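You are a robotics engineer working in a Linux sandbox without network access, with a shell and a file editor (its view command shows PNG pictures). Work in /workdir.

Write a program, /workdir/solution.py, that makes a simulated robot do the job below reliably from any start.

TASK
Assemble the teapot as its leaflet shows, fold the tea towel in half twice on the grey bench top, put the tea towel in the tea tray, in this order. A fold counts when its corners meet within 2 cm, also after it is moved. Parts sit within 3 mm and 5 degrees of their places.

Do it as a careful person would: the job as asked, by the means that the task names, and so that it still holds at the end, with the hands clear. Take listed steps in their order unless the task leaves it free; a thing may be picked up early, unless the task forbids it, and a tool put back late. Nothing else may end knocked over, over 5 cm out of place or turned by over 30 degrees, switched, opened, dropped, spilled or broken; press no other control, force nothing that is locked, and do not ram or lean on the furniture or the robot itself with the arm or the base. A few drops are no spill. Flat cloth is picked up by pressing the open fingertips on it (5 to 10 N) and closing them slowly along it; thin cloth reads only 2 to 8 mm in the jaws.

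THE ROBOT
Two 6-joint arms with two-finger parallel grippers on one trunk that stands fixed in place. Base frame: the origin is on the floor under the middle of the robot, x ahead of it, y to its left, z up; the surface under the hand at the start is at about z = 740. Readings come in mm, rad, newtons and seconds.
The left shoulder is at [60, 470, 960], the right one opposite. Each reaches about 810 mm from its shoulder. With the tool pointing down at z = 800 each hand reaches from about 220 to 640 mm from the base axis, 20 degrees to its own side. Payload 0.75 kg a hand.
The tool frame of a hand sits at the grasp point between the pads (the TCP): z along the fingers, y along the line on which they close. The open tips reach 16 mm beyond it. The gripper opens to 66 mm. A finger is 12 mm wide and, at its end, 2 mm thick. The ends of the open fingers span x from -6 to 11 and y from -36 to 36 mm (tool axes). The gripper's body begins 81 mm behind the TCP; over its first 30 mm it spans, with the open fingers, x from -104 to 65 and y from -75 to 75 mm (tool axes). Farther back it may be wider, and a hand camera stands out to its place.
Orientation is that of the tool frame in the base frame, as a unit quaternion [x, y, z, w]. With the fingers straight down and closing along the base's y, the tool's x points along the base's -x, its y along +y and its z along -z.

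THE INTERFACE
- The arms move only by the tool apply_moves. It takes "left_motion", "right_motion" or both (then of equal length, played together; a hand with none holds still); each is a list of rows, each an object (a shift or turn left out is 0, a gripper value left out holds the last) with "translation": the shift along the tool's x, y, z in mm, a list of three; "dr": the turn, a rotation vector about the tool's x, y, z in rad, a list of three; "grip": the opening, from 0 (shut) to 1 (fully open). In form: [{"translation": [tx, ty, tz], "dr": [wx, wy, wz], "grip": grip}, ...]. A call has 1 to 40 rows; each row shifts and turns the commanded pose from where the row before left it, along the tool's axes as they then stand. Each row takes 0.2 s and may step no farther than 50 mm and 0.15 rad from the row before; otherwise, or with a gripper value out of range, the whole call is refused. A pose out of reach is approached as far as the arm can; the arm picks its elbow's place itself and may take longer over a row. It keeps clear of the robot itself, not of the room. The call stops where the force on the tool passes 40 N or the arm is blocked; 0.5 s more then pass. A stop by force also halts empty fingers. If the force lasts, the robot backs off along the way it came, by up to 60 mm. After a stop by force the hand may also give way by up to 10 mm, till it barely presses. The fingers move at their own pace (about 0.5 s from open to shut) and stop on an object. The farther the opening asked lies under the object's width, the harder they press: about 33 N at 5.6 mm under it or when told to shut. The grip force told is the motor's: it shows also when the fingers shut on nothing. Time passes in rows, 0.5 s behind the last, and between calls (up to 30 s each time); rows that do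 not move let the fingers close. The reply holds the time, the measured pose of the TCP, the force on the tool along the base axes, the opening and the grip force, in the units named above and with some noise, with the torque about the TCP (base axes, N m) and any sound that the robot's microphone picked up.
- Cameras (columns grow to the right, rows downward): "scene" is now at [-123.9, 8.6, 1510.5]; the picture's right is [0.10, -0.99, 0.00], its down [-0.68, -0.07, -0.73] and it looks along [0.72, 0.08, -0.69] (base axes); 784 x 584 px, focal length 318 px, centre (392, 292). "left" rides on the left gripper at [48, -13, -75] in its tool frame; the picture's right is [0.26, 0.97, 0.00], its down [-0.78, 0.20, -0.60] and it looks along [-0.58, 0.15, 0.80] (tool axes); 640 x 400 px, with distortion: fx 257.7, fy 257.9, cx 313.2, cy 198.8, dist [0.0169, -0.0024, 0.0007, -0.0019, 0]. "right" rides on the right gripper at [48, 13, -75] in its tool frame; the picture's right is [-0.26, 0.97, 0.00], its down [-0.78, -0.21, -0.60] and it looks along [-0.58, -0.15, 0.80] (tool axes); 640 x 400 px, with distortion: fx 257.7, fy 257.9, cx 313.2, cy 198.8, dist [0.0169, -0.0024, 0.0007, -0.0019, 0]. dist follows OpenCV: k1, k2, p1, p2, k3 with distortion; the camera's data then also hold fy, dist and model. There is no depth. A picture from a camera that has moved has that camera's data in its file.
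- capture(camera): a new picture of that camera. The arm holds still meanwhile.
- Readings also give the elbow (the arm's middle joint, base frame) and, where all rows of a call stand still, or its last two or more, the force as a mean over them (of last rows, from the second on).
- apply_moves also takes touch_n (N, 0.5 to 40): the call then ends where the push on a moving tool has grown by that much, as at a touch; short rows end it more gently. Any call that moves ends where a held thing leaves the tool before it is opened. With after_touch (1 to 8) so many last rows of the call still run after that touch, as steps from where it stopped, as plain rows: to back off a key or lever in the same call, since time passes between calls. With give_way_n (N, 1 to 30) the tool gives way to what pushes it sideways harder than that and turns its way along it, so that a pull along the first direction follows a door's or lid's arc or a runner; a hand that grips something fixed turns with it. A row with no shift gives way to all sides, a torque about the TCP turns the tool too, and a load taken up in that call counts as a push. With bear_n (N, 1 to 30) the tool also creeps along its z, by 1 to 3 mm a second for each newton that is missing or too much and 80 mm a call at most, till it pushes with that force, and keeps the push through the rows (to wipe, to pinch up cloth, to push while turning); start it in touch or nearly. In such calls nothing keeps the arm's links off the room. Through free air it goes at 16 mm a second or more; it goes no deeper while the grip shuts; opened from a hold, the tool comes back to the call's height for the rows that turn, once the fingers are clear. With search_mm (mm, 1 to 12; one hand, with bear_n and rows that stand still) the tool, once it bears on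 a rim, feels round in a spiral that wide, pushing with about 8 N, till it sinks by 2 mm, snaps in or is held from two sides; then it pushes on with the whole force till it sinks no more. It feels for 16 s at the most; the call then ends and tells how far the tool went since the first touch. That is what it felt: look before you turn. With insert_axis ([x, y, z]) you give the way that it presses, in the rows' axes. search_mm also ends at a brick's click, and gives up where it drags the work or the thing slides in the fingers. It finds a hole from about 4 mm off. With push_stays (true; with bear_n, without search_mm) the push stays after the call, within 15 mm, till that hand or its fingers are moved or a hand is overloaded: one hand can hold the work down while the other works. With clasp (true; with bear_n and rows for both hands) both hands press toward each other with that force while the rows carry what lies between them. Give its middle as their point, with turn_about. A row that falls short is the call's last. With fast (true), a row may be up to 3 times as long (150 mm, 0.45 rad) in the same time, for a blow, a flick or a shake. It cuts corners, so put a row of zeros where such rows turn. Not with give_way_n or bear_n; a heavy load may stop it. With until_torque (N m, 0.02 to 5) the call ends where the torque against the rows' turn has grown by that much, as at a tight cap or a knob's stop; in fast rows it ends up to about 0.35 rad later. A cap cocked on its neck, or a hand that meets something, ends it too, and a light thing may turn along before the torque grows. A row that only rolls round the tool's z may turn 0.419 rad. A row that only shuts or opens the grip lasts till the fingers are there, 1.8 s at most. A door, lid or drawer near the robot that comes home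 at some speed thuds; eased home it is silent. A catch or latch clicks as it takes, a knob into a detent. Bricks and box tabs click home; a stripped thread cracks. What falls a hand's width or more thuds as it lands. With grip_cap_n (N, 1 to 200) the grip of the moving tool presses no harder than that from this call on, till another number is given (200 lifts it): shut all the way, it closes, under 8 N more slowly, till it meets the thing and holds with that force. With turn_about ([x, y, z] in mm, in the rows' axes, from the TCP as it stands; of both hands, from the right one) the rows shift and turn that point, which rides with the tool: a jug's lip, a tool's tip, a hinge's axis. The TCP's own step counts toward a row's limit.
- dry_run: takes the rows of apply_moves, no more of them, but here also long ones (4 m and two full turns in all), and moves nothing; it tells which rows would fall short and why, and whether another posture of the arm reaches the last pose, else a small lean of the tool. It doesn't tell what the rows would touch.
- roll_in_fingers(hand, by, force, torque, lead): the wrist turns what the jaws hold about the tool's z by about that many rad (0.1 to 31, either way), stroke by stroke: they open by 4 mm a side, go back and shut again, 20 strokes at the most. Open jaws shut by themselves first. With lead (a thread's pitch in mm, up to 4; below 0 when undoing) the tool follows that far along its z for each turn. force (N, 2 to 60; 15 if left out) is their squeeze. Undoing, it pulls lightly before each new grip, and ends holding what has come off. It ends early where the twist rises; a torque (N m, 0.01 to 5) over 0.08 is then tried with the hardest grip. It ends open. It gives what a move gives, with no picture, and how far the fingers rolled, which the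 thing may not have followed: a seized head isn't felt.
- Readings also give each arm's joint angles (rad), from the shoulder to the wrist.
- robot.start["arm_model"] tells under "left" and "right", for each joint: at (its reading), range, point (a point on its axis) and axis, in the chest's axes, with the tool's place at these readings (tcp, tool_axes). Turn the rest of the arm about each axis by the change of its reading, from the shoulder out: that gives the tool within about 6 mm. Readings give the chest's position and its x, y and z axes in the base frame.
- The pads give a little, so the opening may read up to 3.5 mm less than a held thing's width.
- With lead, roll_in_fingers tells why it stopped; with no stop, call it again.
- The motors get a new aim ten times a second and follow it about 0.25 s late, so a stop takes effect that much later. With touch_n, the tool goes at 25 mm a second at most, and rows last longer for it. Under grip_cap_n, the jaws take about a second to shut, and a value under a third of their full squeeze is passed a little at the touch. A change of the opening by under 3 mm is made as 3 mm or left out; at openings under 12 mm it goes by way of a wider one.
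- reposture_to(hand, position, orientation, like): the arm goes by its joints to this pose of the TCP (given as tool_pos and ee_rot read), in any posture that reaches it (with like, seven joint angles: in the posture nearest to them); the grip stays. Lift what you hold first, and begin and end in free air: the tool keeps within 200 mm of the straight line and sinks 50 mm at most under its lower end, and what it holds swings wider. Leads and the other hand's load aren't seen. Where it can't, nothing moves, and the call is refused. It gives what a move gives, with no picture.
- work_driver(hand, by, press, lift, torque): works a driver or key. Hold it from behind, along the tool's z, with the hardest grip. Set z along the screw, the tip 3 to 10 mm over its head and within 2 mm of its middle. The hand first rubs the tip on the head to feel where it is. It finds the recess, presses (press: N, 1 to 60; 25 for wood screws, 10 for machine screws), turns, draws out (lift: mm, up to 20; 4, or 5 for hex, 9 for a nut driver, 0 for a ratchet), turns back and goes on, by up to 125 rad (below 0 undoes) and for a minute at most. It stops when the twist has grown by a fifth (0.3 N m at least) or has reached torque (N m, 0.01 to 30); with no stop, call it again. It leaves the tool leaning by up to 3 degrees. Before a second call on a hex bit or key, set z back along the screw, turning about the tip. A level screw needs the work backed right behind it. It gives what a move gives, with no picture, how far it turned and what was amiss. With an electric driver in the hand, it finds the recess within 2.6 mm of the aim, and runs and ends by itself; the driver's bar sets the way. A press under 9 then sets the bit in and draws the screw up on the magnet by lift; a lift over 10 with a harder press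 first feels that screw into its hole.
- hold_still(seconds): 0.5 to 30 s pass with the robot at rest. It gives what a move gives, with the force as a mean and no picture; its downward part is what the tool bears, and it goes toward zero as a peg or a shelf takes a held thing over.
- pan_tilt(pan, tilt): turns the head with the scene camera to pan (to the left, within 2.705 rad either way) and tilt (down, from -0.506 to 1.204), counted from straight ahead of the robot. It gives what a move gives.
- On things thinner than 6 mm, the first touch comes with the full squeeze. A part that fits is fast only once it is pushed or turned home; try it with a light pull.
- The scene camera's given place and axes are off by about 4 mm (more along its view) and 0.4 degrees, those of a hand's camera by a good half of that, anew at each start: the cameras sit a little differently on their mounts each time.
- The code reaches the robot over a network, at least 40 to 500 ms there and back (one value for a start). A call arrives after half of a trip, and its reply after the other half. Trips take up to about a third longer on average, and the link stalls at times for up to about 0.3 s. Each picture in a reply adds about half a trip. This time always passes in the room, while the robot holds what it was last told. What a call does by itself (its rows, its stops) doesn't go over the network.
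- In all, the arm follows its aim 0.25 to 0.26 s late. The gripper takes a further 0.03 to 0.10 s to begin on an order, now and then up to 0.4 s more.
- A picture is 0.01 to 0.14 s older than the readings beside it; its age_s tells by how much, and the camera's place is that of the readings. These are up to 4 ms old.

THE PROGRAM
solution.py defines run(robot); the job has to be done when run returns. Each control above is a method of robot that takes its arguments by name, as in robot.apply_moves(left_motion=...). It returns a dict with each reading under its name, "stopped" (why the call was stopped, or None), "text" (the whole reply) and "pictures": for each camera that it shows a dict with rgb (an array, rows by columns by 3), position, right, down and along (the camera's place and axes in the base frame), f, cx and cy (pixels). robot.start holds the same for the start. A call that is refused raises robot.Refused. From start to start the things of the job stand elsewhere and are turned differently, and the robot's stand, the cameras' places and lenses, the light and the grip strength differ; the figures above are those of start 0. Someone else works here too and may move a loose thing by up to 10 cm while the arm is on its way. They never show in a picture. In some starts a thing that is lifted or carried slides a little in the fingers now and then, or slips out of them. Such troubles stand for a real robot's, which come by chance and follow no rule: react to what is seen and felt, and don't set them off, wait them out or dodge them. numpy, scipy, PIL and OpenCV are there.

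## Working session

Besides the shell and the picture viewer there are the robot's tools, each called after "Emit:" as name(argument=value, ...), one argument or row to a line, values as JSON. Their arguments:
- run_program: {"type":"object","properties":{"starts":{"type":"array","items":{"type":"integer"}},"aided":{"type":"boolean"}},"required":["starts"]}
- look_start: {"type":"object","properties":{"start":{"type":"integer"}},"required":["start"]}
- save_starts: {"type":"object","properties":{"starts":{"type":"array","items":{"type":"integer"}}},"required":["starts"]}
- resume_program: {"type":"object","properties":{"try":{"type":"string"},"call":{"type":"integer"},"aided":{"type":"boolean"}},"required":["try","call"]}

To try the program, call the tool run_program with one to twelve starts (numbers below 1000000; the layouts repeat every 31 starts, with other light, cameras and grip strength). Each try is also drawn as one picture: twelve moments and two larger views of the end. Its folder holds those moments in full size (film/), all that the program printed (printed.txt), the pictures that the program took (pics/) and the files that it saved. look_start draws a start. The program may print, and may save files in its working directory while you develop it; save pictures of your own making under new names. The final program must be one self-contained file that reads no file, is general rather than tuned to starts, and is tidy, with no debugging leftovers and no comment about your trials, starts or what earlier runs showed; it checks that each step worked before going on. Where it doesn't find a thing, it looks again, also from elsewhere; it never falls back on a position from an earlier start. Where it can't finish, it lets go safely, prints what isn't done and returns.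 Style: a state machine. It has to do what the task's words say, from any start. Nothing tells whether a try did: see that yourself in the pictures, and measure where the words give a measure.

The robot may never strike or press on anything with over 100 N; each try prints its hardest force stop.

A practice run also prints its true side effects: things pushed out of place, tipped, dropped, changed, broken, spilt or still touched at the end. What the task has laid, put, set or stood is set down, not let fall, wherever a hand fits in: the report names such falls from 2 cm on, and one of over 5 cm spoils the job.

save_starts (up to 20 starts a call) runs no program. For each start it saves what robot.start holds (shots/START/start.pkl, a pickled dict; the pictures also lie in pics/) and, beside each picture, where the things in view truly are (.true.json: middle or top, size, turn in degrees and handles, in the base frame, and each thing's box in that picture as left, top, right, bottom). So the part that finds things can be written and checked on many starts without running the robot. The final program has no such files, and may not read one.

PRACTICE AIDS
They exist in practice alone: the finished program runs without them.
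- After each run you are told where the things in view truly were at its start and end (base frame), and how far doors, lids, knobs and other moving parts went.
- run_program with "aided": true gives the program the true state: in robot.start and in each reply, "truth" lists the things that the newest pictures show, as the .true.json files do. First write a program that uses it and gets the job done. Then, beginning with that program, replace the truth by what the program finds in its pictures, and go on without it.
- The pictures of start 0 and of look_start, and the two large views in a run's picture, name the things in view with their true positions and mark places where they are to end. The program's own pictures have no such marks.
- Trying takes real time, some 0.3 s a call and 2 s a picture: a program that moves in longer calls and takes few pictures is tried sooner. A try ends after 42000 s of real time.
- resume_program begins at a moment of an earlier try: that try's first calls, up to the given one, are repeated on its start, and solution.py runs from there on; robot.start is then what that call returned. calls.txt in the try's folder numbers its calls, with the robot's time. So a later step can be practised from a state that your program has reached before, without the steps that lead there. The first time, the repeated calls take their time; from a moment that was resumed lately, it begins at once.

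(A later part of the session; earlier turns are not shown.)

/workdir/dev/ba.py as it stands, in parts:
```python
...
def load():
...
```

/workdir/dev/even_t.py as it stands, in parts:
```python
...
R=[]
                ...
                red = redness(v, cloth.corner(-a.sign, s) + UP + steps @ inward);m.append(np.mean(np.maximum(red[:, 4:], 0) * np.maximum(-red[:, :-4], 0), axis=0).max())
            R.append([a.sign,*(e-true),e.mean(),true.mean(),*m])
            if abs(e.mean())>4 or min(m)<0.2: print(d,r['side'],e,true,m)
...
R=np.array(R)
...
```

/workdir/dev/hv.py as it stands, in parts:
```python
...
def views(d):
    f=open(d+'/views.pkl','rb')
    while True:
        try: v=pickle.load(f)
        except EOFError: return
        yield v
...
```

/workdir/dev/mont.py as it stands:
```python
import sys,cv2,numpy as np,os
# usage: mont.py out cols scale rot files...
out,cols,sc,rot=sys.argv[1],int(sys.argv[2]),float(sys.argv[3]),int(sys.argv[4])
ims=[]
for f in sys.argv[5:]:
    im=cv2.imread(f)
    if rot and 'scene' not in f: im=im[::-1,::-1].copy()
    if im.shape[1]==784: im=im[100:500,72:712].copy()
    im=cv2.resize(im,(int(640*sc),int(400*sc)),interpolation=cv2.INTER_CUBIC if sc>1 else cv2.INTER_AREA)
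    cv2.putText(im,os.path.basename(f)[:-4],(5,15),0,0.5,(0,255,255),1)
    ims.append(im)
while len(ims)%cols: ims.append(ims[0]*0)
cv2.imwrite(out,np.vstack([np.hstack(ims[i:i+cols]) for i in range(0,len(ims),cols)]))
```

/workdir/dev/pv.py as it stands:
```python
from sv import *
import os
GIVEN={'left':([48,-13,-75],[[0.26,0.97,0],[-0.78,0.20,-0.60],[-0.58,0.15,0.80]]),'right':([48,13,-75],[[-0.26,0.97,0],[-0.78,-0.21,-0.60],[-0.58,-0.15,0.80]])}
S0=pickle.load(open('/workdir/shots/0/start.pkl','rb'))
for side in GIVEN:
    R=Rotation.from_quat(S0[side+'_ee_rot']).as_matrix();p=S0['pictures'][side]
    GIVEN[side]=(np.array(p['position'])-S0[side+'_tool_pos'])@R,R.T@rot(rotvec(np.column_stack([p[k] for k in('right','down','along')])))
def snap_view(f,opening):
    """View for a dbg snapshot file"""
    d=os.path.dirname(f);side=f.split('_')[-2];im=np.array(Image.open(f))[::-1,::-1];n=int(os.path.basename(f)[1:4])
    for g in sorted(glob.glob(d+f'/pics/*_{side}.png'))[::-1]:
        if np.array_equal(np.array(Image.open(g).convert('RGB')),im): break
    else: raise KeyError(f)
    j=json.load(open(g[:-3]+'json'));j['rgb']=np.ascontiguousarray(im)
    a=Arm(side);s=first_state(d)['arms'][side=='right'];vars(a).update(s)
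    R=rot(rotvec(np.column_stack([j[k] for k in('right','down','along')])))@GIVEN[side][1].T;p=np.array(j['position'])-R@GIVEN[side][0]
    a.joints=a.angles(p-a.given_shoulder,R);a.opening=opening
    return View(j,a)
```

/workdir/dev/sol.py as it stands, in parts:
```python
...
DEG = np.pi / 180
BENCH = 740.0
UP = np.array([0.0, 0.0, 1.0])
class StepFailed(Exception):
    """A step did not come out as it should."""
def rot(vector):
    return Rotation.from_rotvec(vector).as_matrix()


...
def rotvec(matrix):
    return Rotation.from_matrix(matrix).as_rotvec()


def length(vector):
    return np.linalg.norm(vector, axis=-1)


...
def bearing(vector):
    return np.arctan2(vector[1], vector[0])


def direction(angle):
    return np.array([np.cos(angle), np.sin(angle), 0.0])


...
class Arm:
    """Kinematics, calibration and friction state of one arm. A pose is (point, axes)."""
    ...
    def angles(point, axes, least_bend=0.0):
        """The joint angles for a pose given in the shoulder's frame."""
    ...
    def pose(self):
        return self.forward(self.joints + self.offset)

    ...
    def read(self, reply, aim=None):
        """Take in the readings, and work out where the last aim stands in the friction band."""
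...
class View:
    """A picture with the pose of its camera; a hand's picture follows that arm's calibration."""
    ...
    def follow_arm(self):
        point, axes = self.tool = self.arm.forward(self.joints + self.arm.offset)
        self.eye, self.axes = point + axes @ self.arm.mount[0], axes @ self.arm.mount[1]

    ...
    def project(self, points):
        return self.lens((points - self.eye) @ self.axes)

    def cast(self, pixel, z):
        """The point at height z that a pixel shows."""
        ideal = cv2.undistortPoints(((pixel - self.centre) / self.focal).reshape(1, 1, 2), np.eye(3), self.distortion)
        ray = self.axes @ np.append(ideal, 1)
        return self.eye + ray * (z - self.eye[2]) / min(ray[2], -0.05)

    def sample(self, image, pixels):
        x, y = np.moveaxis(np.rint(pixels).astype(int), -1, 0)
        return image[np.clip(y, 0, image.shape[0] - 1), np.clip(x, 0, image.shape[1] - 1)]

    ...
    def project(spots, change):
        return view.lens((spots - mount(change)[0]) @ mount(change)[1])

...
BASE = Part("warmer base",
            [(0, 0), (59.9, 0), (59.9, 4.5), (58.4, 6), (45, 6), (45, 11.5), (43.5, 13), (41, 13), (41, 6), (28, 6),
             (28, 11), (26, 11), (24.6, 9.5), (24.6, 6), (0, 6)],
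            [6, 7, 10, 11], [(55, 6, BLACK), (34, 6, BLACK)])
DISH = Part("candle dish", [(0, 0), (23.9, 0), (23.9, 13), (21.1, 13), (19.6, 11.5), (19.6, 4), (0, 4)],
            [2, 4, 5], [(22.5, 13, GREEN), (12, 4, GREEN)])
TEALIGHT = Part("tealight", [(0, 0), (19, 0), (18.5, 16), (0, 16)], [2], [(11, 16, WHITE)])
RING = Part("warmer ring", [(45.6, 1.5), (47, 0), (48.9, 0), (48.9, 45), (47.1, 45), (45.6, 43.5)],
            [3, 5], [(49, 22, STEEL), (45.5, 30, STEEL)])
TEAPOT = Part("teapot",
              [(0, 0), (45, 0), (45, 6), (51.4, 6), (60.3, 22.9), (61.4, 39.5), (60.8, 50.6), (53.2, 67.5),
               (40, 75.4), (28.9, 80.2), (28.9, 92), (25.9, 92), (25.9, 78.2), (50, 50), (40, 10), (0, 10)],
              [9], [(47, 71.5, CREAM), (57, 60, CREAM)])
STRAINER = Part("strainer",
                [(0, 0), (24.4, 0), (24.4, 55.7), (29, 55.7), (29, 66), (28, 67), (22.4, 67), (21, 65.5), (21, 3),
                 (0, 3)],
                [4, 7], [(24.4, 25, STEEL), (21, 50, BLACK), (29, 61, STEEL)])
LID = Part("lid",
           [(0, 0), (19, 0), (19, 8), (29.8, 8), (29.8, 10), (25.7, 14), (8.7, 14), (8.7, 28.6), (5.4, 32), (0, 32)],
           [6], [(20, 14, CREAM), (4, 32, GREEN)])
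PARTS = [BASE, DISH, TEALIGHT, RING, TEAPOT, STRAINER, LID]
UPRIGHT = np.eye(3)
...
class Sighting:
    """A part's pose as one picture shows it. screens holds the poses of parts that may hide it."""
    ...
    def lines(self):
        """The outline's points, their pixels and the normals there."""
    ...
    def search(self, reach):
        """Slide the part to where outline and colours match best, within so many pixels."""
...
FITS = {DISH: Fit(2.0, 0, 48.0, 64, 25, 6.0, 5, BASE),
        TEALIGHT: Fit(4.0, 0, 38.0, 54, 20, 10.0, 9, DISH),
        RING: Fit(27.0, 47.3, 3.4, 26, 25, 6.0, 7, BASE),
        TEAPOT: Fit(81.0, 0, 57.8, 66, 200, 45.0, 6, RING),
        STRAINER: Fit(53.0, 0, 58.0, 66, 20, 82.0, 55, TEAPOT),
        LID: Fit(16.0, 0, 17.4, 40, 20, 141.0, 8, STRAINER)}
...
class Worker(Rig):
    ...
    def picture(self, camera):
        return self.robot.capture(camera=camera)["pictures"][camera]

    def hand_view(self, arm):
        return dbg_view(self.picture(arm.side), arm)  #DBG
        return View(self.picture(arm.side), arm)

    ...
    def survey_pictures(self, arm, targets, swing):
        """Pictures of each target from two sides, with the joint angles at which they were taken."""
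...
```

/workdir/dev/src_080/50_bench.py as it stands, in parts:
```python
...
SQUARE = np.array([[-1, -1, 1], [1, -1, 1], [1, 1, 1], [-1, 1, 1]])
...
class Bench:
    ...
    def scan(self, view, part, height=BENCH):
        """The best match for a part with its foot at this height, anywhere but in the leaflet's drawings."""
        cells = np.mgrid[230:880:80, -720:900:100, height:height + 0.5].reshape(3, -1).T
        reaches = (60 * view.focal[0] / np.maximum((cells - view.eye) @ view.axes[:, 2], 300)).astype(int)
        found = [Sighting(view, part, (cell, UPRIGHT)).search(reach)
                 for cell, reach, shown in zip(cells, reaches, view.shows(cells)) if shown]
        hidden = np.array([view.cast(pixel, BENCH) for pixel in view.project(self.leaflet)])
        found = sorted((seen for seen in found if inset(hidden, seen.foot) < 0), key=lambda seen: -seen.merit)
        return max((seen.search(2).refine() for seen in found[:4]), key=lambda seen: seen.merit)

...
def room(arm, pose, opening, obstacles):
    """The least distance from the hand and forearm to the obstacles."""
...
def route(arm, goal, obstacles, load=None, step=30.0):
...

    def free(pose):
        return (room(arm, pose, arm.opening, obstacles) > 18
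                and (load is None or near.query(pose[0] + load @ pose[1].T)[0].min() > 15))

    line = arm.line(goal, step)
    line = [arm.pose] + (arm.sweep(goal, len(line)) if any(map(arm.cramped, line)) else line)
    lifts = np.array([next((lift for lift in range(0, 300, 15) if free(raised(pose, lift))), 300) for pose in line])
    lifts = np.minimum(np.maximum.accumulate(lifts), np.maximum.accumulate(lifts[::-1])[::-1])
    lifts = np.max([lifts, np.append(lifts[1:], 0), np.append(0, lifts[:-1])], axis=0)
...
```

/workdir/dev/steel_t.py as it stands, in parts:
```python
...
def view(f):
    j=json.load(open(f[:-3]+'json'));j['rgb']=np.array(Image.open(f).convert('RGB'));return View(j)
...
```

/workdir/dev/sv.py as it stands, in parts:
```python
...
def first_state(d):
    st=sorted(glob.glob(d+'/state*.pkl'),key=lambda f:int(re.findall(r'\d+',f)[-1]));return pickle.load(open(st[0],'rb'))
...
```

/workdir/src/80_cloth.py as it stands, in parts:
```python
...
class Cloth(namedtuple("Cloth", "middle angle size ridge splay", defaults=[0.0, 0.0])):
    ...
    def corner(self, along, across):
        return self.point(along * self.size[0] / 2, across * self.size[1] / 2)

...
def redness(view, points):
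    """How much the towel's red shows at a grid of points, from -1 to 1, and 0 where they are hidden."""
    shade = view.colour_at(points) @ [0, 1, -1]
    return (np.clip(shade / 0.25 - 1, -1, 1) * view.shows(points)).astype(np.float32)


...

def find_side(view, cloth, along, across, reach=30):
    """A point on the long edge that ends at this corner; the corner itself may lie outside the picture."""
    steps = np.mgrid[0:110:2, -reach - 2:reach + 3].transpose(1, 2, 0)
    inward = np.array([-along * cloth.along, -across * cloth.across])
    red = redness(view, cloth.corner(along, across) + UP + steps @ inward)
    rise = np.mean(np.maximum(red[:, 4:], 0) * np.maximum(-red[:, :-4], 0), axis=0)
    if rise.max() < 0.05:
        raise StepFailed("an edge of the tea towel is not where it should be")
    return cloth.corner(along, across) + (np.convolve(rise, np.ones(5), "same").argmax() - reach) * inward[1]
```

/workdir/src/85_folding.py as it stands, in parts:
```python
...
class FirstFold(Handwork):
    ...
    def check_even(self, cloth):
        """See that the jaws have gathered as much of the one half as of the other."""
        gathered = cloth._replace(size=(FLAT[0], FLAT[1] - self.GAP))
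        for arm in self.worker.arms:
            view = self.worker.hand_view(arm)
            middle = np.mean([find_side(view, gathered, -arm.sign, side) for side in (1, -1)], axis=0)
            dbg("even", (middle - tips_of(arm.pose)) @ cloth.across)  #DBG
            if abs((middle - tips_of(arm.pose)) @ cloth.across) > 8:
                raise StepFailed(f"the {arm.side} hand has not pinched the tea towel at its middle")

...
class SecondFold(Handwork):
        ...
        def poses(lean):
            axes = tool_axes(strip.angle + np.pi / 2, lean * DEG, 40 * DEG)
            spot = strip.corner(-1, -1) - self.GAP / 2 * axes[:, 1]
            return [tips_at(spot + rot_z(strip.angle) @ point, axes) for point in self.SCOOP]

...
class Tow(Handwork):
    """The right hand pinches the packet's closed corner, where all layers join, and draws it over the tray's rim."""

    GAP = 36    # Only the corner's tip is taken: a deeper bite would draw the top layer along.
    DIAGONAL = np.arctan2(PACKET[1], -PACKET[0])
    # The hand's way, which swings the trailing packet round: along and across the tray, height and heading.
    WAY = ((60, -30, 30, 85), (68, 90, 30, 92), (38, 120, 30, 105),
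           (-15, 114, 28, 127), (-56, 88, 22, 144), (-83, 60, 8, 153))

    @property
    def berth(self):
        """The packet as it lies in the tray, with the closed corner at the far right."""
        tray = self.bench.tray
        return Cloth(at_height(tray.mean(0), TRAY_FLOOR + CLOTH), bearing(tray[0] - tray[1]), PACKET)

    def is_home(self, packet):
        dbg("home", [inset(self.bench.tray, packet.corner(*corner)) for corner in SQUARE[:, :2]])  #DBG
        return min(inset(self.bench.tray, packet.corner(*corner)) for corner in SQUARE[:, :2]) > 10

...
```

View /workdir/dev/t1.png

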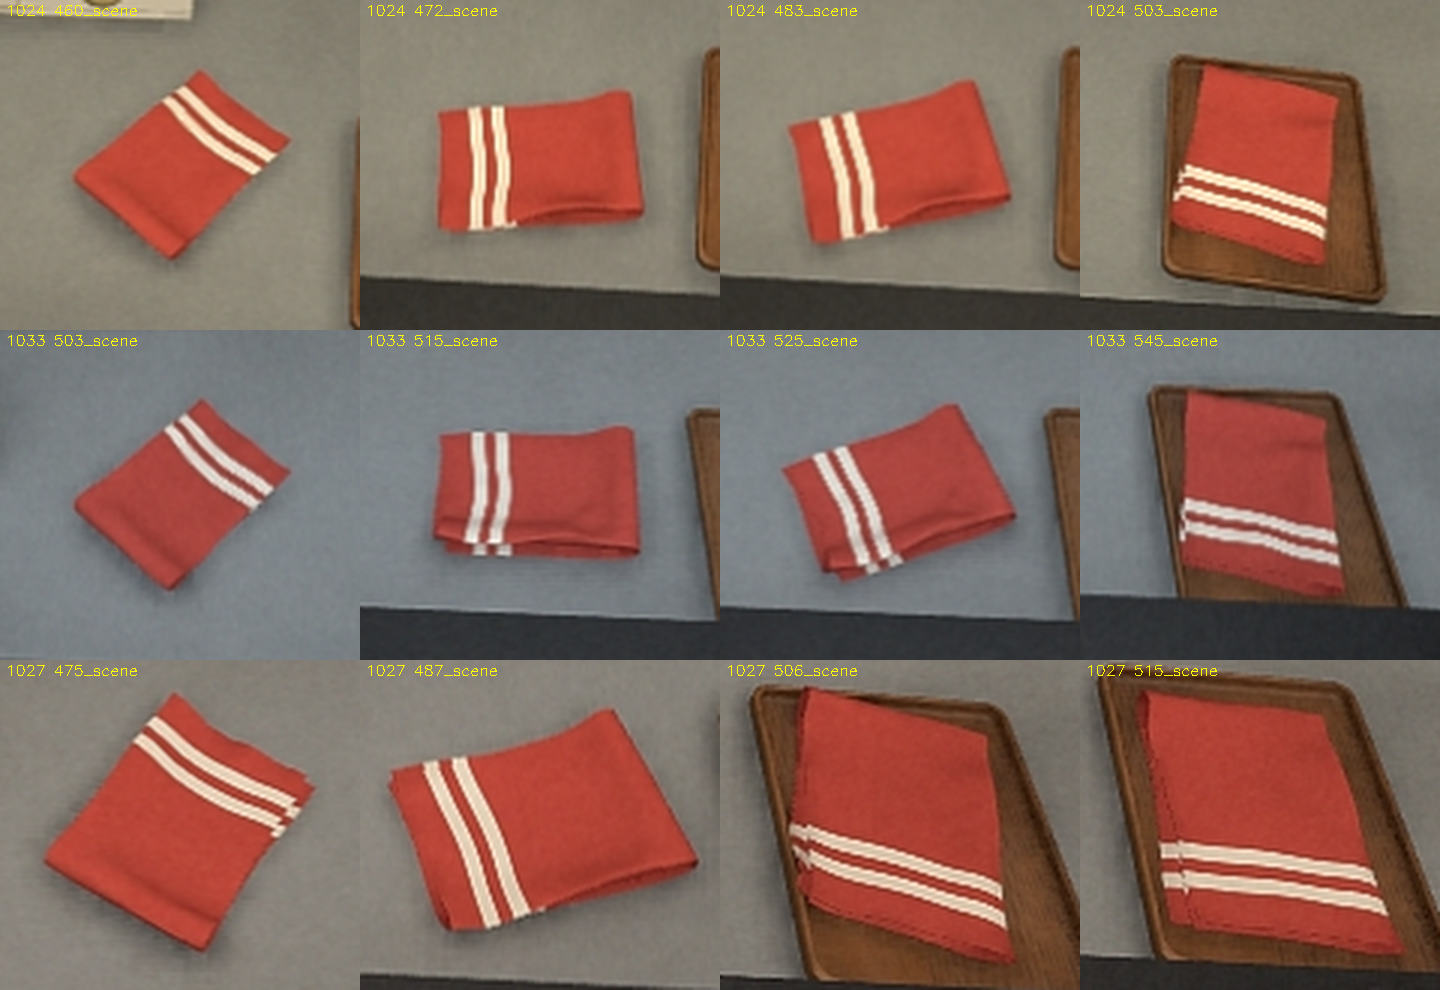

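View /workdir/dev/t2.png

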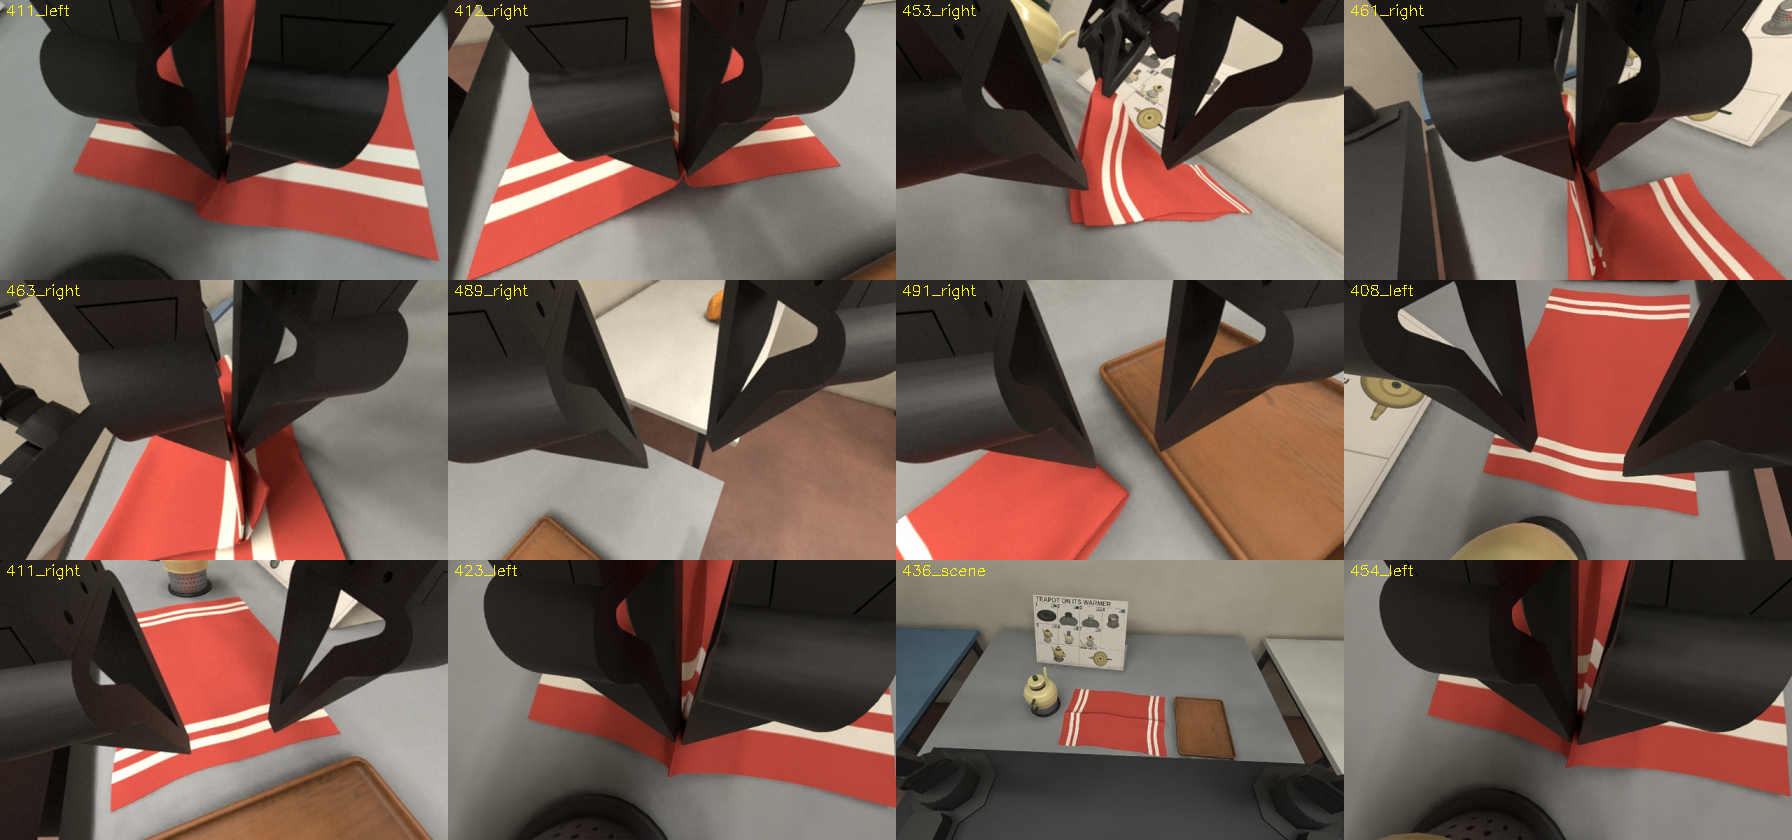

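```bash
cd /workdir && ls runs/097_start1024 | head; cat > dev/tray_t.py <<'E'
import sys,re,pickle,numpy as np
np.set_printoptions(precision=1,suppress=True,linewidth=200)
A=[]
for d in sys.argv[1:]:
    f=open(d+'/views.pkl','rb')
    while True:
        try: r=pickle.load(f)
        except EOFError: break
    t=r['truth']['tray'];c=np.array(t.get('top',t.get('centre')));a=np.radians(t['yaw']+90);R=np.array([[np.cos(a),-np.sin(a)],[np.sin(a),np.cos(a)]])
    L=open(d+'/log.txt').read().split('\n');i=[k for k,l in enumerate(L) if 'STATE put_in_tray' in l]
    if not i: continue
    row=[]
    for tag in('lifted','towing','towed','loose'):
        l=[l for l in L[i[-1]:] if re.match(r'\[\d+ \d+\] '+tag+' TRUE',l)][0]
        k=(np.array(eval(re.search(r'TRUE (\[\[.*?\]\])',l)[1])).mean(0)-c)[:2]@R;p=(np.array(eval(re.findall(r'array\((\[.*?\])\)',l)[-1]))-c)[:2]@R
        row+=[*p,*k,np.degrees(np.arctan2(*(p-k)[::-1]))]
    A.append(row);print(d[5:],np.array(row).round().astype(int),'slid' if any('STATE slide' in l for l in L[i[-1]:]) else '',[l[12:] for l in L[i[-1]:] if 'home' in l][0].replace('np.float64','')[:0],[round(float(x)) for x in re.findall(r'\((\S+?)\)',[l for l in L[i[-1]:] if 'home' in l][0])])
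A=np.array(A);print(A.mean(0),A.std(0),sep='\n');print(t)
E
python dev/tray_t.py runs/095_* runs/079_*; python dev/even_t.py runs/095_* runs/079_* runs/078_*
```

```text
calls.txt
film
film.png
pics
printed.txt
solution.py
095_start1001 [ -59  170   -9  364 -104  -70  -92    4  101 -111   82  -62  -64   92  -46   90  -65  -65   92  -45] slid  [4, 9, 43, 25]
095_start1008 [ -50  174   -8  366 -103  -72  -87  -15  106 -106   72  -67  -73   87  -47   81  -68  -75   87  -45]   [22, 13, 23, 18]
095_start1013 [  31  183   72  380 -102  -71  -85  -31  112 -102   82  -58  -94   55  -33   91  -59  -95   55  -32]   [32, 36, 21, 26]
095_start1015 [ -45  176   15  359 -108  -71  -87  -28  106 -102   79  -59  -92   55  -34   88  -62  -93   54  -33]   [25, 43, 19, 22]
095_start1018 [  15  172   87  363 -110  -72  -86  -20  110 -105   76  -57  -85   77  -40   86  -58  -87   77  -38]   [19, 25, 37, 24]
095_start1023 [ -47  170   -2  366 -103  -76  -90  -14  103 -108   80  -64  -73   83  -44   86  -67  -74   83  -43]   [11, 18, 43, 26]
095_start330 [ -52  176   -3  370 -104  -68  -86  -10  109 -107   81  -61  -74   84  -43   91  -63  -74   84  -42] slid  [8, 17, 42, 23]
095_start331 [  26  177   58  373  -99  -67  -86    8  103 -112   85  -58  -61   93  -46   93  -59  -61   93  -45] slid  [1, 4, 44, 25]
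095_start332 [  -5  181   57  371 -108  -68  -89  -19  110 -104   80  -60  -81   79  -41   90  -63  -82   79  -40]   [16, 26, 40, 25]
095_start333 [ -33  161   16  351 -104  -70  -92  -16  102 -105   81  -63  -76   76  -42   89  -65  -78   76  -40]   [12, 26, 41, 21]
095_start334 [ -61  176   -5  371 -106  -70  -88   -4  107 -109   82  -59  -70   89  -44   90  -61  -71   89  -43] slid  [6, 14, 44, 24]
095_start335 [ -49  172    1  369 -104  -72  -83  -12  111 -107   79  -59  -77   83  -43   87  -61  -77   83  -41]   [13, 18, 38, 22]
079_start306 [ -54  166   -8  360 -103  -71  -90  -49  106  -97   78  -63 -103   24  -26   88  -65 -104   24  -25] slid  [40, 31, -13, 15]
079_start307 [  56  169   92  365 -100  -72  -89    6   99 -112   79  -57  -66   92  -46   88  -60  -66   92  -45] slid  [2, 10, 45, 24]
079_start308 [ -57  181    7  370 -109  -70  -86    2  107 -110   79  -57  -69   93  -45   90  -59  -70   93  -44] slid  [2, 6, 45, 26]
079_start309 [ -39  176   15  372 -105  -69  -86  -27  121 -101   81  -60  -87   70  -38   91  -63  -87   70  -37]   [21, 33, 34, 25]
079_start310 [ -49  167    0  364 -104  -69  -88  -22  107 -104   83  -59  -83   71  -38   92  -61  -84   71  -37]   [16, 32, 34, 21]
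079_start311 [ -61  169  -17  366 -103  -72  -91    1  103 -111   77  -61  -64   94  -48   85  -63  -64   94  -46] slid  [6, 7, 39, 23]
079_start312 [ -51  169    7  358 -107  -70  -86    7  105 -112   78  -60  -68   94  -46   87  -63  -69   94  -45] slid  [7, 9, 41, 26]
079_start313 [  -7  171   40  365 -104  -71  -88    3  103 -111   80  -61  -64   94  -47   89  -63  -66   94  -45] slid  [5, 7, 42, 27]
079_start314 [ -15  164   26  358 -102  -69  -91   10  104 -112   80  -62  -61   95  -48   89  -67  -62   94  -47] slid  [3, 7, 42, 23]
079_start320 [   8  176   64  361 -107  -70  -84   -8  106 -108   79  -60  -75   85  -43   87  -62  -76   85  -42]   [22, 18, 31, 26]
079_start321 [ -10  170   27  367 -101  -75  -89  -12  101 -108   76  -62  -76   85  -44   83  -65  -78   85  -43]   [10, 16, 42, 26]
079_start322 [ -28  170   16  363 -103  -67  -83   -1  112 -109   80  -59  -71   91  -45   87  -60  -72   91  -44] slid  [8, 11, 42, 27]
[ -26.6  172.4   22.8  365.6 -104.3  -70.4  -87.5  -10.3  106.4 -107.2   79.4  -60.2  -75.3   81.   -42.3   88.2  -62.6  -76.2   80.9  -41.1]
[32.9  5.2 31.6  6.   2.7  2.1  2.4 14.3  4.6  4.   2.6  2.5 10.7 16.2  5.3  2.8  2.8 10.8 16.2  5.2]
{'name': 'tray', 'top': [375.0, -272.0, 746.0], 'size': [188.0, 248.0], 'yaw': -87.0}
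36
[ 1.   3.2  1.   0.  -2.1  0.2  0.3]
[0.  1.1 1.  0.5 1.1 0.  0. ]
[ 1.   1.  -1.5 -1.1 -4.1  0.2  0.2]
[1.  5.4 3.  1.2 0.7 0.3 0.3]
36
[-1.   1.4  1.   2.1  0.9  0.3  0.3]
[0.  1.2 1.3 0.5 1.1 0.  0.1]
[-1.  -1.5 -1.9  1.1 -1.2  0.2  0.3]
[-1.   3.5  4.   3.3  3.2  0.3  0.5]
```

```bash
cd /workdir && cat > /tmp/tr.py <<'E'
import numpy as np
def sim(W,p0=(-27,172),k0=(23,366)):
    p,k=np.array(p0,float),np.array(k0,float);L=np.linalg.norm(p-k)
    for a,b in W:
        q=np.array([-a,-b],float)
        for t in np.linspace(0,1,50):
            h=p+(q-p)*t;d=k-h;k=h+d/np.linalg.norm(d)*L
        p=q
    return np.degrees(np.arctan2(*(p-k)[::-1])).round(1)
for W in ([(60,-30),(68,90),(38,120),(-15,114),(-56,88),(-83,60)],
          [(60,-30),(68,90),(40,126),(-15,122),(-58,94),(-83,60)],
          [(70,-30),(76,90),(42,122),(-15,116),(-56,90),(-81,62)],
          [(72,-50),(72,90),(40,122),(-15,116),(-56,90),(-81,62)],
          [(72,-60),(76,90),(42,122),(-15,116),(-56,90),(-83,62)],
          [(68,-60),(68,90),(38,120),(-15,114),(-56,88),(-83,60)],
          ):
    print(W,sim(W),sim(W,(-60,172),(-9,366)),sim(W,(26,177),(58,373)))
E
python /tmp/tr.py
```

```text
[(60, -30), (68, 90), (38, 120), (-15, 114), (-56, 88), (-83, 60)] -50.4 -47.2 -53.9
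[(60, -30), (68, 90), (40, 126), (-15, 122), (-58, 94), (-83, 60)] -49.0 -45.8 -52.4
[(70, -30), (76, 90), (42, 122), (-15, 116), (-56, 90), (-81, 62)] -49.1 -46.0 -52.5
[(72, -50), (72, 90), (40, 122), (-15, 116), (-56, 90), (-81, 62)] -49.0 -46.1 -52.1
[(72, -60), (76, 90), (42, 122), (-15, 116), (-56, 90), (-83, 62)] -48.0 -45.2 -50.9
[(68, -60), (68, 90), (38, 120), (-15, 114), (-56, 88), (-83, 60)] -49.3 -46.4 -52.3
```

```bash
cd /workdir && sed -e 's/R.append(\[a.sign,\*(e-true)/R.append([a.sign,*e/' dev/even_t.py > dev/even_t2.py && python dev/even_t2.py runs/095_* runs/079_* runs/078_*; cat > dev/scan_t.py <<'E'
from pv import *
import time
from multiprocessing import Pool
import sol
sol.dbg=lambda *a:None
def one(d):
    out=[];f=open(d+'/views.pkl','rb');R=[]
    while True:
        try: R.append(pickle.load(f))
        except EOFError: break
    return d,[(r['n'],r['tag'],r['side']) for r in R[:5]]
print(one(sys.argv[1]))
E
python dev/scan_t.py runs/095_start335; cat dev/sv.py dev/hv.py | head -50; ls runs/095_start335/pics | grep png | head -22 | tr '\n' ' '; grep -n "DBG" src/50_bench.py src/75_assembly.py | cut -c1-200
```

```text
36
[   1.   117.  -117.     0.    -2.1    0.2    0.3]
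[0.  1.3 1.7 0.5 1.1 0.  0. ]
[   1.   113.7 -119.3   -1.1   -4.1    0.2    0.2]
[   1.   118.8 -112.3    1.2    0.7    0.3    0.3]
36
[  -1.   118.8 -114.6    2.1    0.9    0.3    0.3]
[0.  1.5 1.4 0.5 1.1 0.  0.1]
[  -1.   115.1 -117.4    1.1   -1.2    0.2    0.3]
[  -1.   121.5 -110.8    3.3    3.2    0.3    0.5]
('runs/095_start335', [(103, 'find_part', 'right'), (115, 'check_hold', 'right'), (117, 'check_hold', 'right'), (126, 'find_part', 'left'), (137, 'check_hold', 'left')])
import sys;sys.path.insert(0,'/workdir/dev')
from hv import *
def first_state(d):
    st=sorted(glob.glob(d+'/state*.pkl'),key=lambda f:int(re.findall(r'\d+',f)[-1]));return pickle.load(open(st[0],'rb'))
class W(Worker):
    def __init__(self,s):
        self.left,self.right=self.arms=Arm('left'),Arm('right');self.bench=b=Bench();vars(b).update(s['rest']);b.feet={p:s['feet'][p.name] for p in PARTS};self.paths=[]
        for a in self.arms:
            p=np.array([230,660*a.sign,1060.]);a.joints=a.inverse((p,a.facing(p)))
    def follow(self,paths,opening=None):
        for a,p in paths.items(): self.paths.append((a,p));a.joints=a.inverse(p[-1])
    def picture(self,c): return None
    def press(self,*a): pass
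def survey(d,attempt=0):
    w=W(first_state(d))
    for arm in w.arms:
        t=sorted(w.bench.feet.values(), key=lambda foot: length(foot - arm.shoulder))[:3+attempt]
        w.survey_pictures(arm,t,(35-20*attempt)*DEG)
    return w
if __name__=='__main__':
  for d in sys.argv[1:]:
    w=survey(d);print(d)
    for a,p in w.paths[:2]:
        for i,x in enumerate(p):
            if i%2==0 or i==len(p)-1: print(' ',i,(a.inverse(x)/DEG).round().astype(int),round(length((x[0]-a.shoulder)[:2])),round(x[0][2]),a.reaches(x))
import sys;sys.path.insert(0,'/workdir/dev')
import sol,glob,json,re,pickle;from sol import *
from PIL import Image
sol.dbg=lambda *a:None
def views(d):
    f=open(d+'/views.pkl','rb')
    while True:
        try: v=pickle.load(f)
        except EOFError: return
        yield v
def mk(v):
    a=Arm(v['side']);a.joints=v['q'];a.opening=v['w']
    for k in('offset','shoulder','stand','mount'): setattr(a,k,v[k])
    return View(v['pic'],a)
def draw(s,im,col=(255,255,0)):
    for x,y in s.lines()[1]: cv2.circle(im,(int(round(x)),int(round(y))),0,col,1)
    return im
000_left.png 000_right.png 000_scene.png 005_scene.png 008_left.png 010_left.png 013_left.png 016_left.png 018_left.png 021_left.png 026_right.png 029_right.png 031_right.png 034_right.png 036_right.png 039_right.png 131_right.png 144_right.png 146_right.png 157_left.png 169_left.png 171_left.png src/50_bench.py:105:            dbg(name, found.mean(0), bearing(found[3] - found[0]) / DEG, contrast(view, image, found))  #DBG
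src/50_bench.py:131:        dbg("stray", share, grid[spot[::-1]])  #DBG
src/75_assembly.py:47:        dbg("around", part.name, seen.merit, seen.foot, seen.tilt / DEG, bearing(seen.axes[:, 2]) / DEG, dbg_true(part))  #DBG
src/75_assembly.py:70:        dbg("fallen", seen.merit, seen.foot, seen.tilt / DEG, bearing(seen.axes[:, 2]) / DEG, dbg_true(STRAINER))  #DBG
src/75_assembly.py:184:        dbg("seen", self.part.name, seen.merit, seen.foot, seen.tilt / DEG, bearing(seen.axes[:, 2]) / DEG, dbg_true(self.part))  #DBG
src/75_assembly.py:204:        dbg("hold", self.part.name, self.arm.opening, seen.merit, seen.foot, seen.tilt / DEG, (seen.foot - view.tool[0]) @ axes - self.hold[0], dbg_true(self.part))  #DBG
src/75_assembly.py:212:        dbg("plan", part.name, arm.side, self.goal, [(round(bearing(-a[:, 0]) / DEG), round(np.arcsin(-a[2, 0]) / DEG)) for a in self.axes])  #DBG
src/75_assembly.py:271:                dbg("stack?", seen.merit, seen.share, seen.foot - self.bench.feet[self.landmark])  #DBG
src/75_assembly.py:322:        dbg("lowered", arm.pose[0] - point, height, arm.force)  #DBG
src/75_assembly.py:326:            dbg("circled", arm.pose[0] - point, arm.force)  #DBG
src/75_assembly.py:362:        dbg("SEATED", part.name, seen.merit, seen.foot - self.seat, seen.tilt / DEG, dbg_true(part), dbg_true(FITS[part].socket))  #DBG
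```

```bash
cd /workdir && cp -r src dev/src_097 && python - <<'E'
def sub(f,a,b):
    s=open(f).read();assert s.count(a)==1,(f,a);open(f,'w').write(s.replace(a,b))
sub('src/50_bench.py','''    def free(pose):
        return (room(arm, pose, arm.opening, obstacles) > 18
                and (load is None or near.query(pose[0] + load @ pose[1].T)[0].min() > 15))
''','''    def free(pose):
        if load is not None:
            points = pose[0] + load @ pose[1].T
            # The soft arm dips on its way, and a load that brushes the towel rucks it up.
            if points[:, 2].min() < BENCH + 38 or near.query(points)[0].min() < 15:
                return False
        return room(arm, pose, arm.opening, obstacles) > 18
''')
sub('src/50_bench.py','''        hidden = np.array([view.cast(pixel, BENCH) for pixel in view.project(self.leaflet)])
''','''        rays = self.leaflet - view.eye
        hidden = (view.eye + rays * (BENCH - view.eye[2]) / np.minimum(rays[:, 2:], -20)) * [1, 1, 0]
''')
sub('src/80_cloth.py','''def find_side(view, cloth, along, across, reach=30):
    """A point on the long edge that ends at this corner; the corner itself may lie outside the picture."""
    steps = np.mgrid[0:110:2, -reach - 2:reach + 3].transpose(1, 2, 0)
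    inward = np.array([-along * cloth.along, -across * cloth.across])
    red = redness(view, cloth.corner(along, across) + UP + steps @ inward)
    rise = np.mean(np.maximum(red[:, 4:], 0) * np.maximum(-red[:, :-4], 0), axis=0)
    if rise.max() < 0.05:
        raise StepFailed("an edge of the tea towel is not where it should be")
    return cloth.corner(along, across) + (np.convolve(rise, np.ones(5), "same").argmax() - reach) * inward[1]
''','''def find_middle(view, cloth, along, reach=30):
    """A point midway between the long edges, going by those of them that show at this end."""
    steps, shifts = np.mgrid[0:110:2, -reach - 2:reach + 3].transpose(1, 2, 0), []
    for across in (1, -1):
        inward = np.array([-along * cloth.along, -across * cloth.across])
        red = redness(view, cloth.corner(along, across) + UP + steps @ inward)
        rise = np.mean(np.maximum(red[:, 4:], 0) * np.maximum(-red[:, :-4], 0), axis=0)
        if rise.max() > 0.05:
            shifts.append((np.convolve(rise, np.ones(5), "same").argmax() - reach) * inward[1])
    if not shifts:
        raise StepFailed("the edges of the tea towel are not where they should be")
    return cloth.middle + np.mean(shifts, axis=0)
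''')
sub('src/85_folding.py','''            view = self.worker.hand_view(arm)
            middle = np.mean([find_side(view, gathered, -arm.sign, side) for side in (1, -1)], axis=0)
''','''            middle = find_middle(self.worker.hand_view(arm), gathered, -arm.sign)
''')
sub('src/85_folding.py','(-15, 114, 28, 127), (-56, 88, 22, 144), (-83, 60, 8, 153))','(-15, 117, 28, 127), (-54, 92, 22, 144), (-79, 65, 8, 153))')
sub('src/85_folding.py','WAY = ((60, -30, 30, 85), (68, 90, 30, 92), (38, 120, 30, 105),','WAY = ((64, -35, 30, 85), (70, 90, 30, 92), (40, 122, 30, 105),')
sub('src/85_folding.py','for corner in SQUARE[:, :2]) > 10','for corner in SQUARE[:, :2]) > 12')
E
python build.py lib
cat > dev/scan_t.py <<'E'
from pv import *
import time
from multiprocessing import Pool
def pic_view(g,s,opening=66):
    side=g[:-4].split('_')[-1];j=json.load(open(g[:-3]+'json'));j['rgb']=np.array(Image.open(g).convert('RGB'))
    a=Arm(side);vars(a).update(s['arms'][side=='right'])
    R=rot(rotvec(np.column_stack([j[k] for k in('right','down','along')])))@GIVEN[side][1].T;p=np.array(j['position'])-R@GIVEN[side][0]
    a.joints=a.angles(p-a.given_shoulder,R);a.opening=opening
    return View(j,a)
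def one(d):
    s=first_state(d);w=W(s);out=[]
    for g in sorted(glob.glob(d+'/pics/0*_[lr]*.png'))[2::2]:
        v=pic_view(g,s)
        for p in PARTS[1:]:
            t=time.time();true=Sighting(v,p,w.bench.poses[p]).search(3)
            try: seen=w.bench.scan(v,p)
            except Exception as e: print(g,p.name,repr(e));continue
            near=min(PARTS,key=lambda q:length(w.bench.feet[q]-seen.foot))
            out.append((g,p.name,seen.merit,seen.share,length(seen.foot-w.bench.feet[p]),true.share,seen.distance,time.time()-t,near.name,length(w.bench.feet[near]-seen.foot),seen.foot))
    return out
if __name__=='__main__':
    R=sum(Pool().map(one,sys.argv[1:]),[]);pickle.dump(R,open('/tmp/scan.pkl','wb'))
    for p in PARTS[1:]:
        T=np.array([r[2:8] for r in R if r[1]==p.name and r[4]<20]);F=np.array([r[2:8] for r in R if r[1]==p.name and r[4]>=20])
        print(p.name,len(T),'true merit pct',np.percentile(T[:,0],[0,5,50]).round(2).tolist(),'err',np.percentile(T[:,2],[50,95,100]).round(1),'| false',len(F),np.percentile(F[:,0],[50,95,100]).round(2).tolist(),'missed',(F[:,3]>0.9).sum(),'time',T[:,5].mean().round(1))
    for r in R:
        if r[4]>=20 and r[2]>0.42: print(r[0][9:],r[1],np.round(r[2:7],2).tolist(),r[8],round(r[9]),r[10])
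E
nproc; time python dev/scan_t.py runs/095_start33[0-5] runs/095_start100*
```

```text
2
candle dish 18 true merit pct [0.66, 0.66, 0.78] err [0.7 3.7 5.9] | false 30 [0.31, 0.38, 0.39] missed 0 time 1.3
tealight 15 true merit pct [0.56, 0.66, 0.83] err [1.1 4.6 6.9] | false 33 [0.35, 0.45, 0.55] missed 0 time 0.6
warmer ring 21 true merit pct [0.6, 0.65, 0.73] err [1.2 3.6 4.6] | false 27 [0.31, 0.48, 0.54] missed 1 time 2.0
teapot 13 true merit pct [0.24, 0.3, 0.74] err [ 0.7 12.6 16.3] | false 35 [0.2, 0.33, 0.35] missed 1 time 1.4
strainer 20 true merit pct [0.42, 0.53, 0.73] err [0.9 4.  4.2] | false 28 [0.36, 0.53, 0.58] missed 0 time 1.7
lid 22 true merit pct [0.39, 0.51, 0.88] err [ 1.1  8.3 11.9] | false 26 [0.3, 0.42, 0.44] missed 0 time 1.0
start330/pics/013_left.png warmer ring [0.54, 0.78, 1024.01, 1.0, 1171.35] candle dish 102 [ 670.7 -512.3  740. ]
start330/pics/024_right.png lid [0.43, 1.0, 413.61, 0.0, 296.67] candle dish 5 [ 569.1 -541.   740. ]
start330/pics/034_right.png warmer ring [0.49, 0.8, 789.54, 0.0, 1630.41] warmer ring 790 [ 742.1 1258.7  740. ]
start330/pics/034_right.png strainer [0.43, 0.73, 899.77, 0.37, 1508.95] warmer ring 664 [ 707.3 1138.4  740. ]
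start331/pics/008_left.png tealight [0.46, 0.61, 397.46, 0.0, 310.14] teapot 84 [373.  391.7 740. ]
start331/pics/013_left.png strainer [0.47, 1.0, 185.31, 0.36, 346.13] warmer base 59 [426.9 479.  740. ]
start333/pics/008_left.png strainer [0.47, 1.0, 231.03, 0.0, 338.48] warmer base 55 [366.7 317.1 740. ]
start334/pics/030_right.png warmer ring [0.44, 0.62, 1082.08, 0.0, 801.49] tealight 290 [ 822.7 -693.1  740. ]
start1001/pics/013_left.png tealight [0.45, 0.91, 461.79, 0.0, 573.68] teapot 178 [294.7 128.  740. ]
start1001/pics/018_left.png strainer [0.51, 1.0, 172.17, 0.02, 295.03] warmer base 24 [501.9 270.  740. ]
start1001/pics/024_right.png lid [0.44, 1.0, 151.45, 0.0, 301.6] candle dish 6 [ 640.5 -472.1  740. ]
start1008/pics/013_left.png tealight [0.43, 0.7, 628.13, 0.0, 568.03] teapot 232 [312.2 163.7 740. ]
start1008/pics/018_left.png strainer [0.58, 1.0, 163.49, 0.0, 287.75] warmer base 24 [497.9 298.  740. ]
start1008/pics/034_right.png tealight [0.55, 0.45, 625.64, 0.0, 598.51] teapot 230 [320.6 166.3 740. ]
start1008/pics/034_right.png warmer ring [0.45, 0.75, 85.35, 0.27, 906.14] warmer ring 85 [687.2 535.4 740. ]
start1008/pics/034_right.png strainer [0.54, 0.79, 695.63, 0.0, 1462.69] warmer ring 607 [ 735.7 1106.9  740. ]
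real	3m9.094s
user	5m24.018s
sys	0m46.270s
```

```bash
cd /workdir && ls runs/097_start1030/pics | grep png | sed -n '44,66p' | tr '\n' ' '; F=$(ls runs/097_start1030/pics/*.png | awk -F/ '{print $NF}' | grep -n scene | sed -n 3p | cut -d: -f1); python dev/mont.py dev/t1.png 3 0.9 1 $(ls runs/097_start1030/pics/*.png | sed -n "$((F-1)),$((F+4))p")
```

```text
298_left.png 303_scene.png 306_left.png 319_left.png 321_left.png 330_scene.png 333_left.png 336_left.png 346_left.png 349_left.png 358_left.png 371_left.png 373_left.png 375_left.png 384_left.png 391_left.png 395_right.png 408_right.png 410_right.png 420_left.png 429_left.png 431_left.png 433_left.png 
```

View /workdir/dev/t1.png

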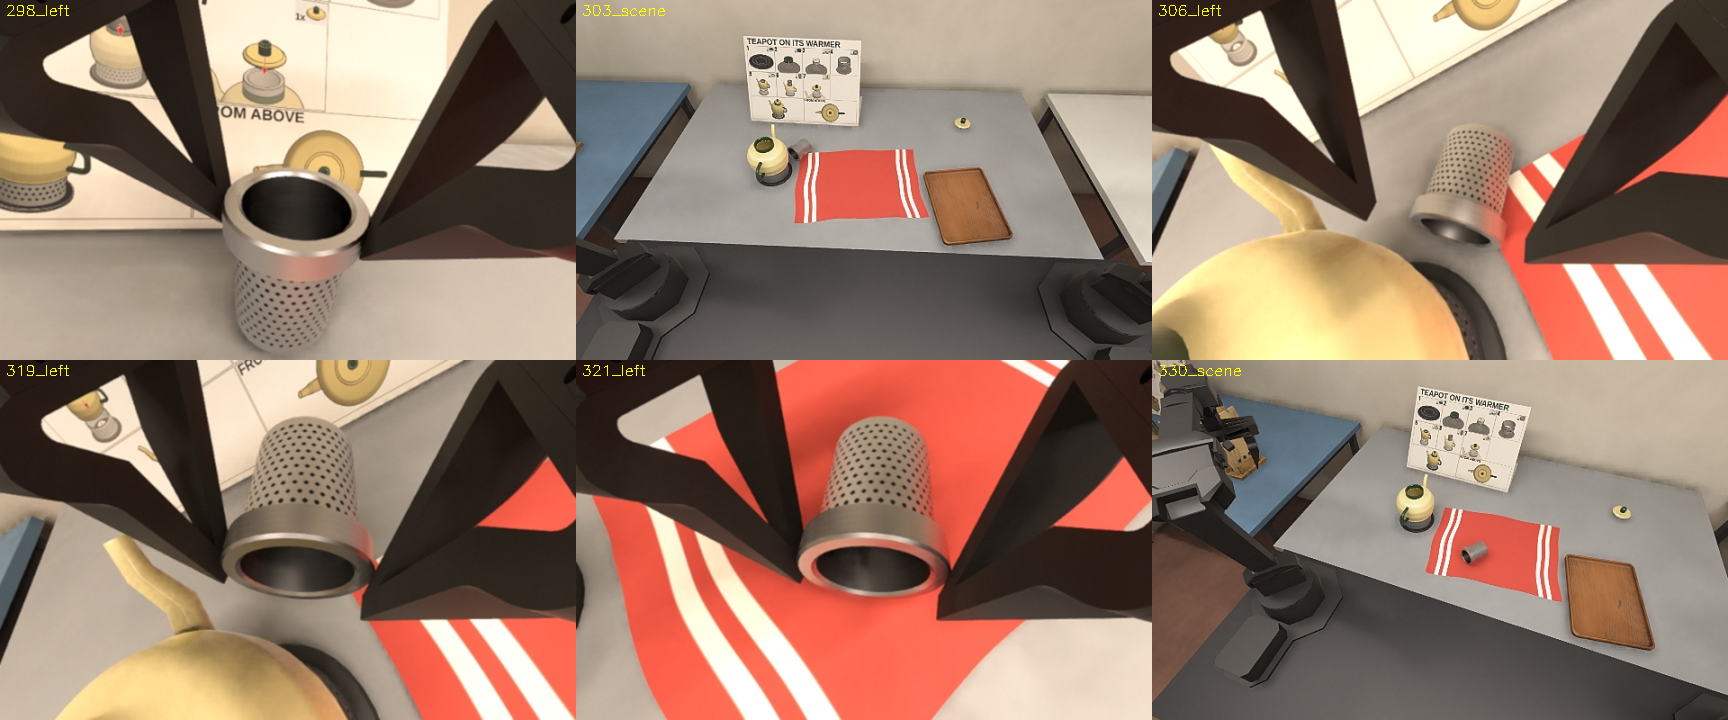

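```bash
cd /workdir && cat > dev/hide_t.py <<'E'
from pv import *
from multiprocessing import Pool
def vis(v,part,foot,poses):
    a=Sighting(v,part,(foot,UPRIGHT));n=len(a.lines()[0]);b=Sighting(v,part,(foot,UPRIGHT),poses);px=b.lines()[1]
    return v.sample(v.clear,px).sum()/n if len(px) else 0
def one(d):
    s=first_state(d);w=W(s);b=w.bench;base=b.feet[BASE]
    for p in (DISH,TEALIGHT,RING,TEAPOT): b.feet[p]=base+FITS[p].seat*UP
    b.handle=np.pi;old=b.feet[STRAINER];b.feet[STRAINER]=np.array([600,-600,740.])
    g=sorted(glob.glob(d+'/pics/*_scene.png'))[1];j=json.load(open(g[:-3]+'json'));j['rgb']=np.array(Image.open(g).convert('RGB'));scene=View(j)
    spots=[base+[x,y,0] for x in range(-40,300,25) for y in range(-100,280,25) if np.hypot(x,y)>95 and length((base+[x,y,0]-w.left.shoulder)[:2])<740]
    spots=[p for p in spots if vis(scene,STRAINER,p,b.poses)<0.8 or vis(scene,LID,p,b.poses)<0.8]
    hv=View(S0['pictures']['left'],w.left);out=[]
    for far,swing in CASES:
        t=base+far*direction(bearing(base));shots=w.survey_pictures(w.left,[t],swing*DEG);V=np.zeros(len(spots))
        for _,q in shots:
            hv.joints=q;hv.follow_arm();V=np.maximum(V,[vis(hv,STRAINER,p,b.poses) for p in spots])
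        out.append((len(shots),(V>0.8).mean()))
    return d[5:],base[:2].round(),len(spots),out
CASES=eval(sys.argv[1])
if __name__=='__main__':
    R=Pool().map(one,sys.argv[2:])
    for r in R: print(*r[:3],*[f'{n}:{v:.2f}' for n,v in r[3]])
    print(np.array([r[3] for r in R]).mean(0)[:,1].round(2).tolist())
E
time python dev/hide_t.py "[(130,35),(130,70),(180,35),(180,70),(230,35),(230,70)]" runs/095_start10* runs/095_start33[0245] runs/079_start30*
```

```text
095_start1001 [525. 275.] 24 2:0.96 1:0.71 2:0.96 0:0.00 2:0.67 0:0.00
095_start1008 [521. 301.] 24 2:0.92 1:0.71 2:0.92 0:0.00 2:0.62 0:0.00
095_start1013 [474. 444.] 24 2:0.96 2:0.96 2:0.96 2:0.92 2:0.62 1:0.79
095_start1015 [421. 311.] 19 2:0.95 2:0.95 2:0.89 2:1.00 2:0.42 2:0.74
095_start1018 [480. 402.] 26 2:0.96 2:0.96 2:0.92 2:0.96 2:0.54 1:0.77
095_start1023 [517. 439.] 26 2:0.96 2:0.96 2:0.92 1:0.88 2:0.69 0:0.00
095_start330 [483. 288.] 21 2:0.95 2:0.95 2:0.90 1:0.90 2:0.48 0:0.00
095_start332 [525. 269.] 23 2:0.96 1:0.65 2:0.96 0:0.00 2:0.65 0:0.00
095_start334 [488. 393.] 26 2:0.96 2:0.96 2:0.92 2:0.88 2:0.54 0:0.00
095_start335 [426. 416.] 23 2:0.96 2:0.96 2:0.96 2:0.96 2:0.57 2:0.74
079_start306 [483. 261.] 22 2:0.95 2:0.91 2:0.91 1:0.86 2:0.55 0:0.00
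079_start307 [443. 390.] 23 2:0.96 2:0.96 2:0.91 2:0.96 2:0.48 2:0.78
079_start308 [494. 288.] 21 2:0.95 2:0.90 2:0.90 1:0.90 2:0.52 0:0.00
079_start309 [453. 319.] 20 2:0.95 2:0.90 2:0.95 2:0.95 2:0.50 2:0.75
[0.95, 0.89, 0.93, 0.73, 0.56, 0.33]
real	0m36.931s
user	1m4.679s
sys	0m0.241s
```

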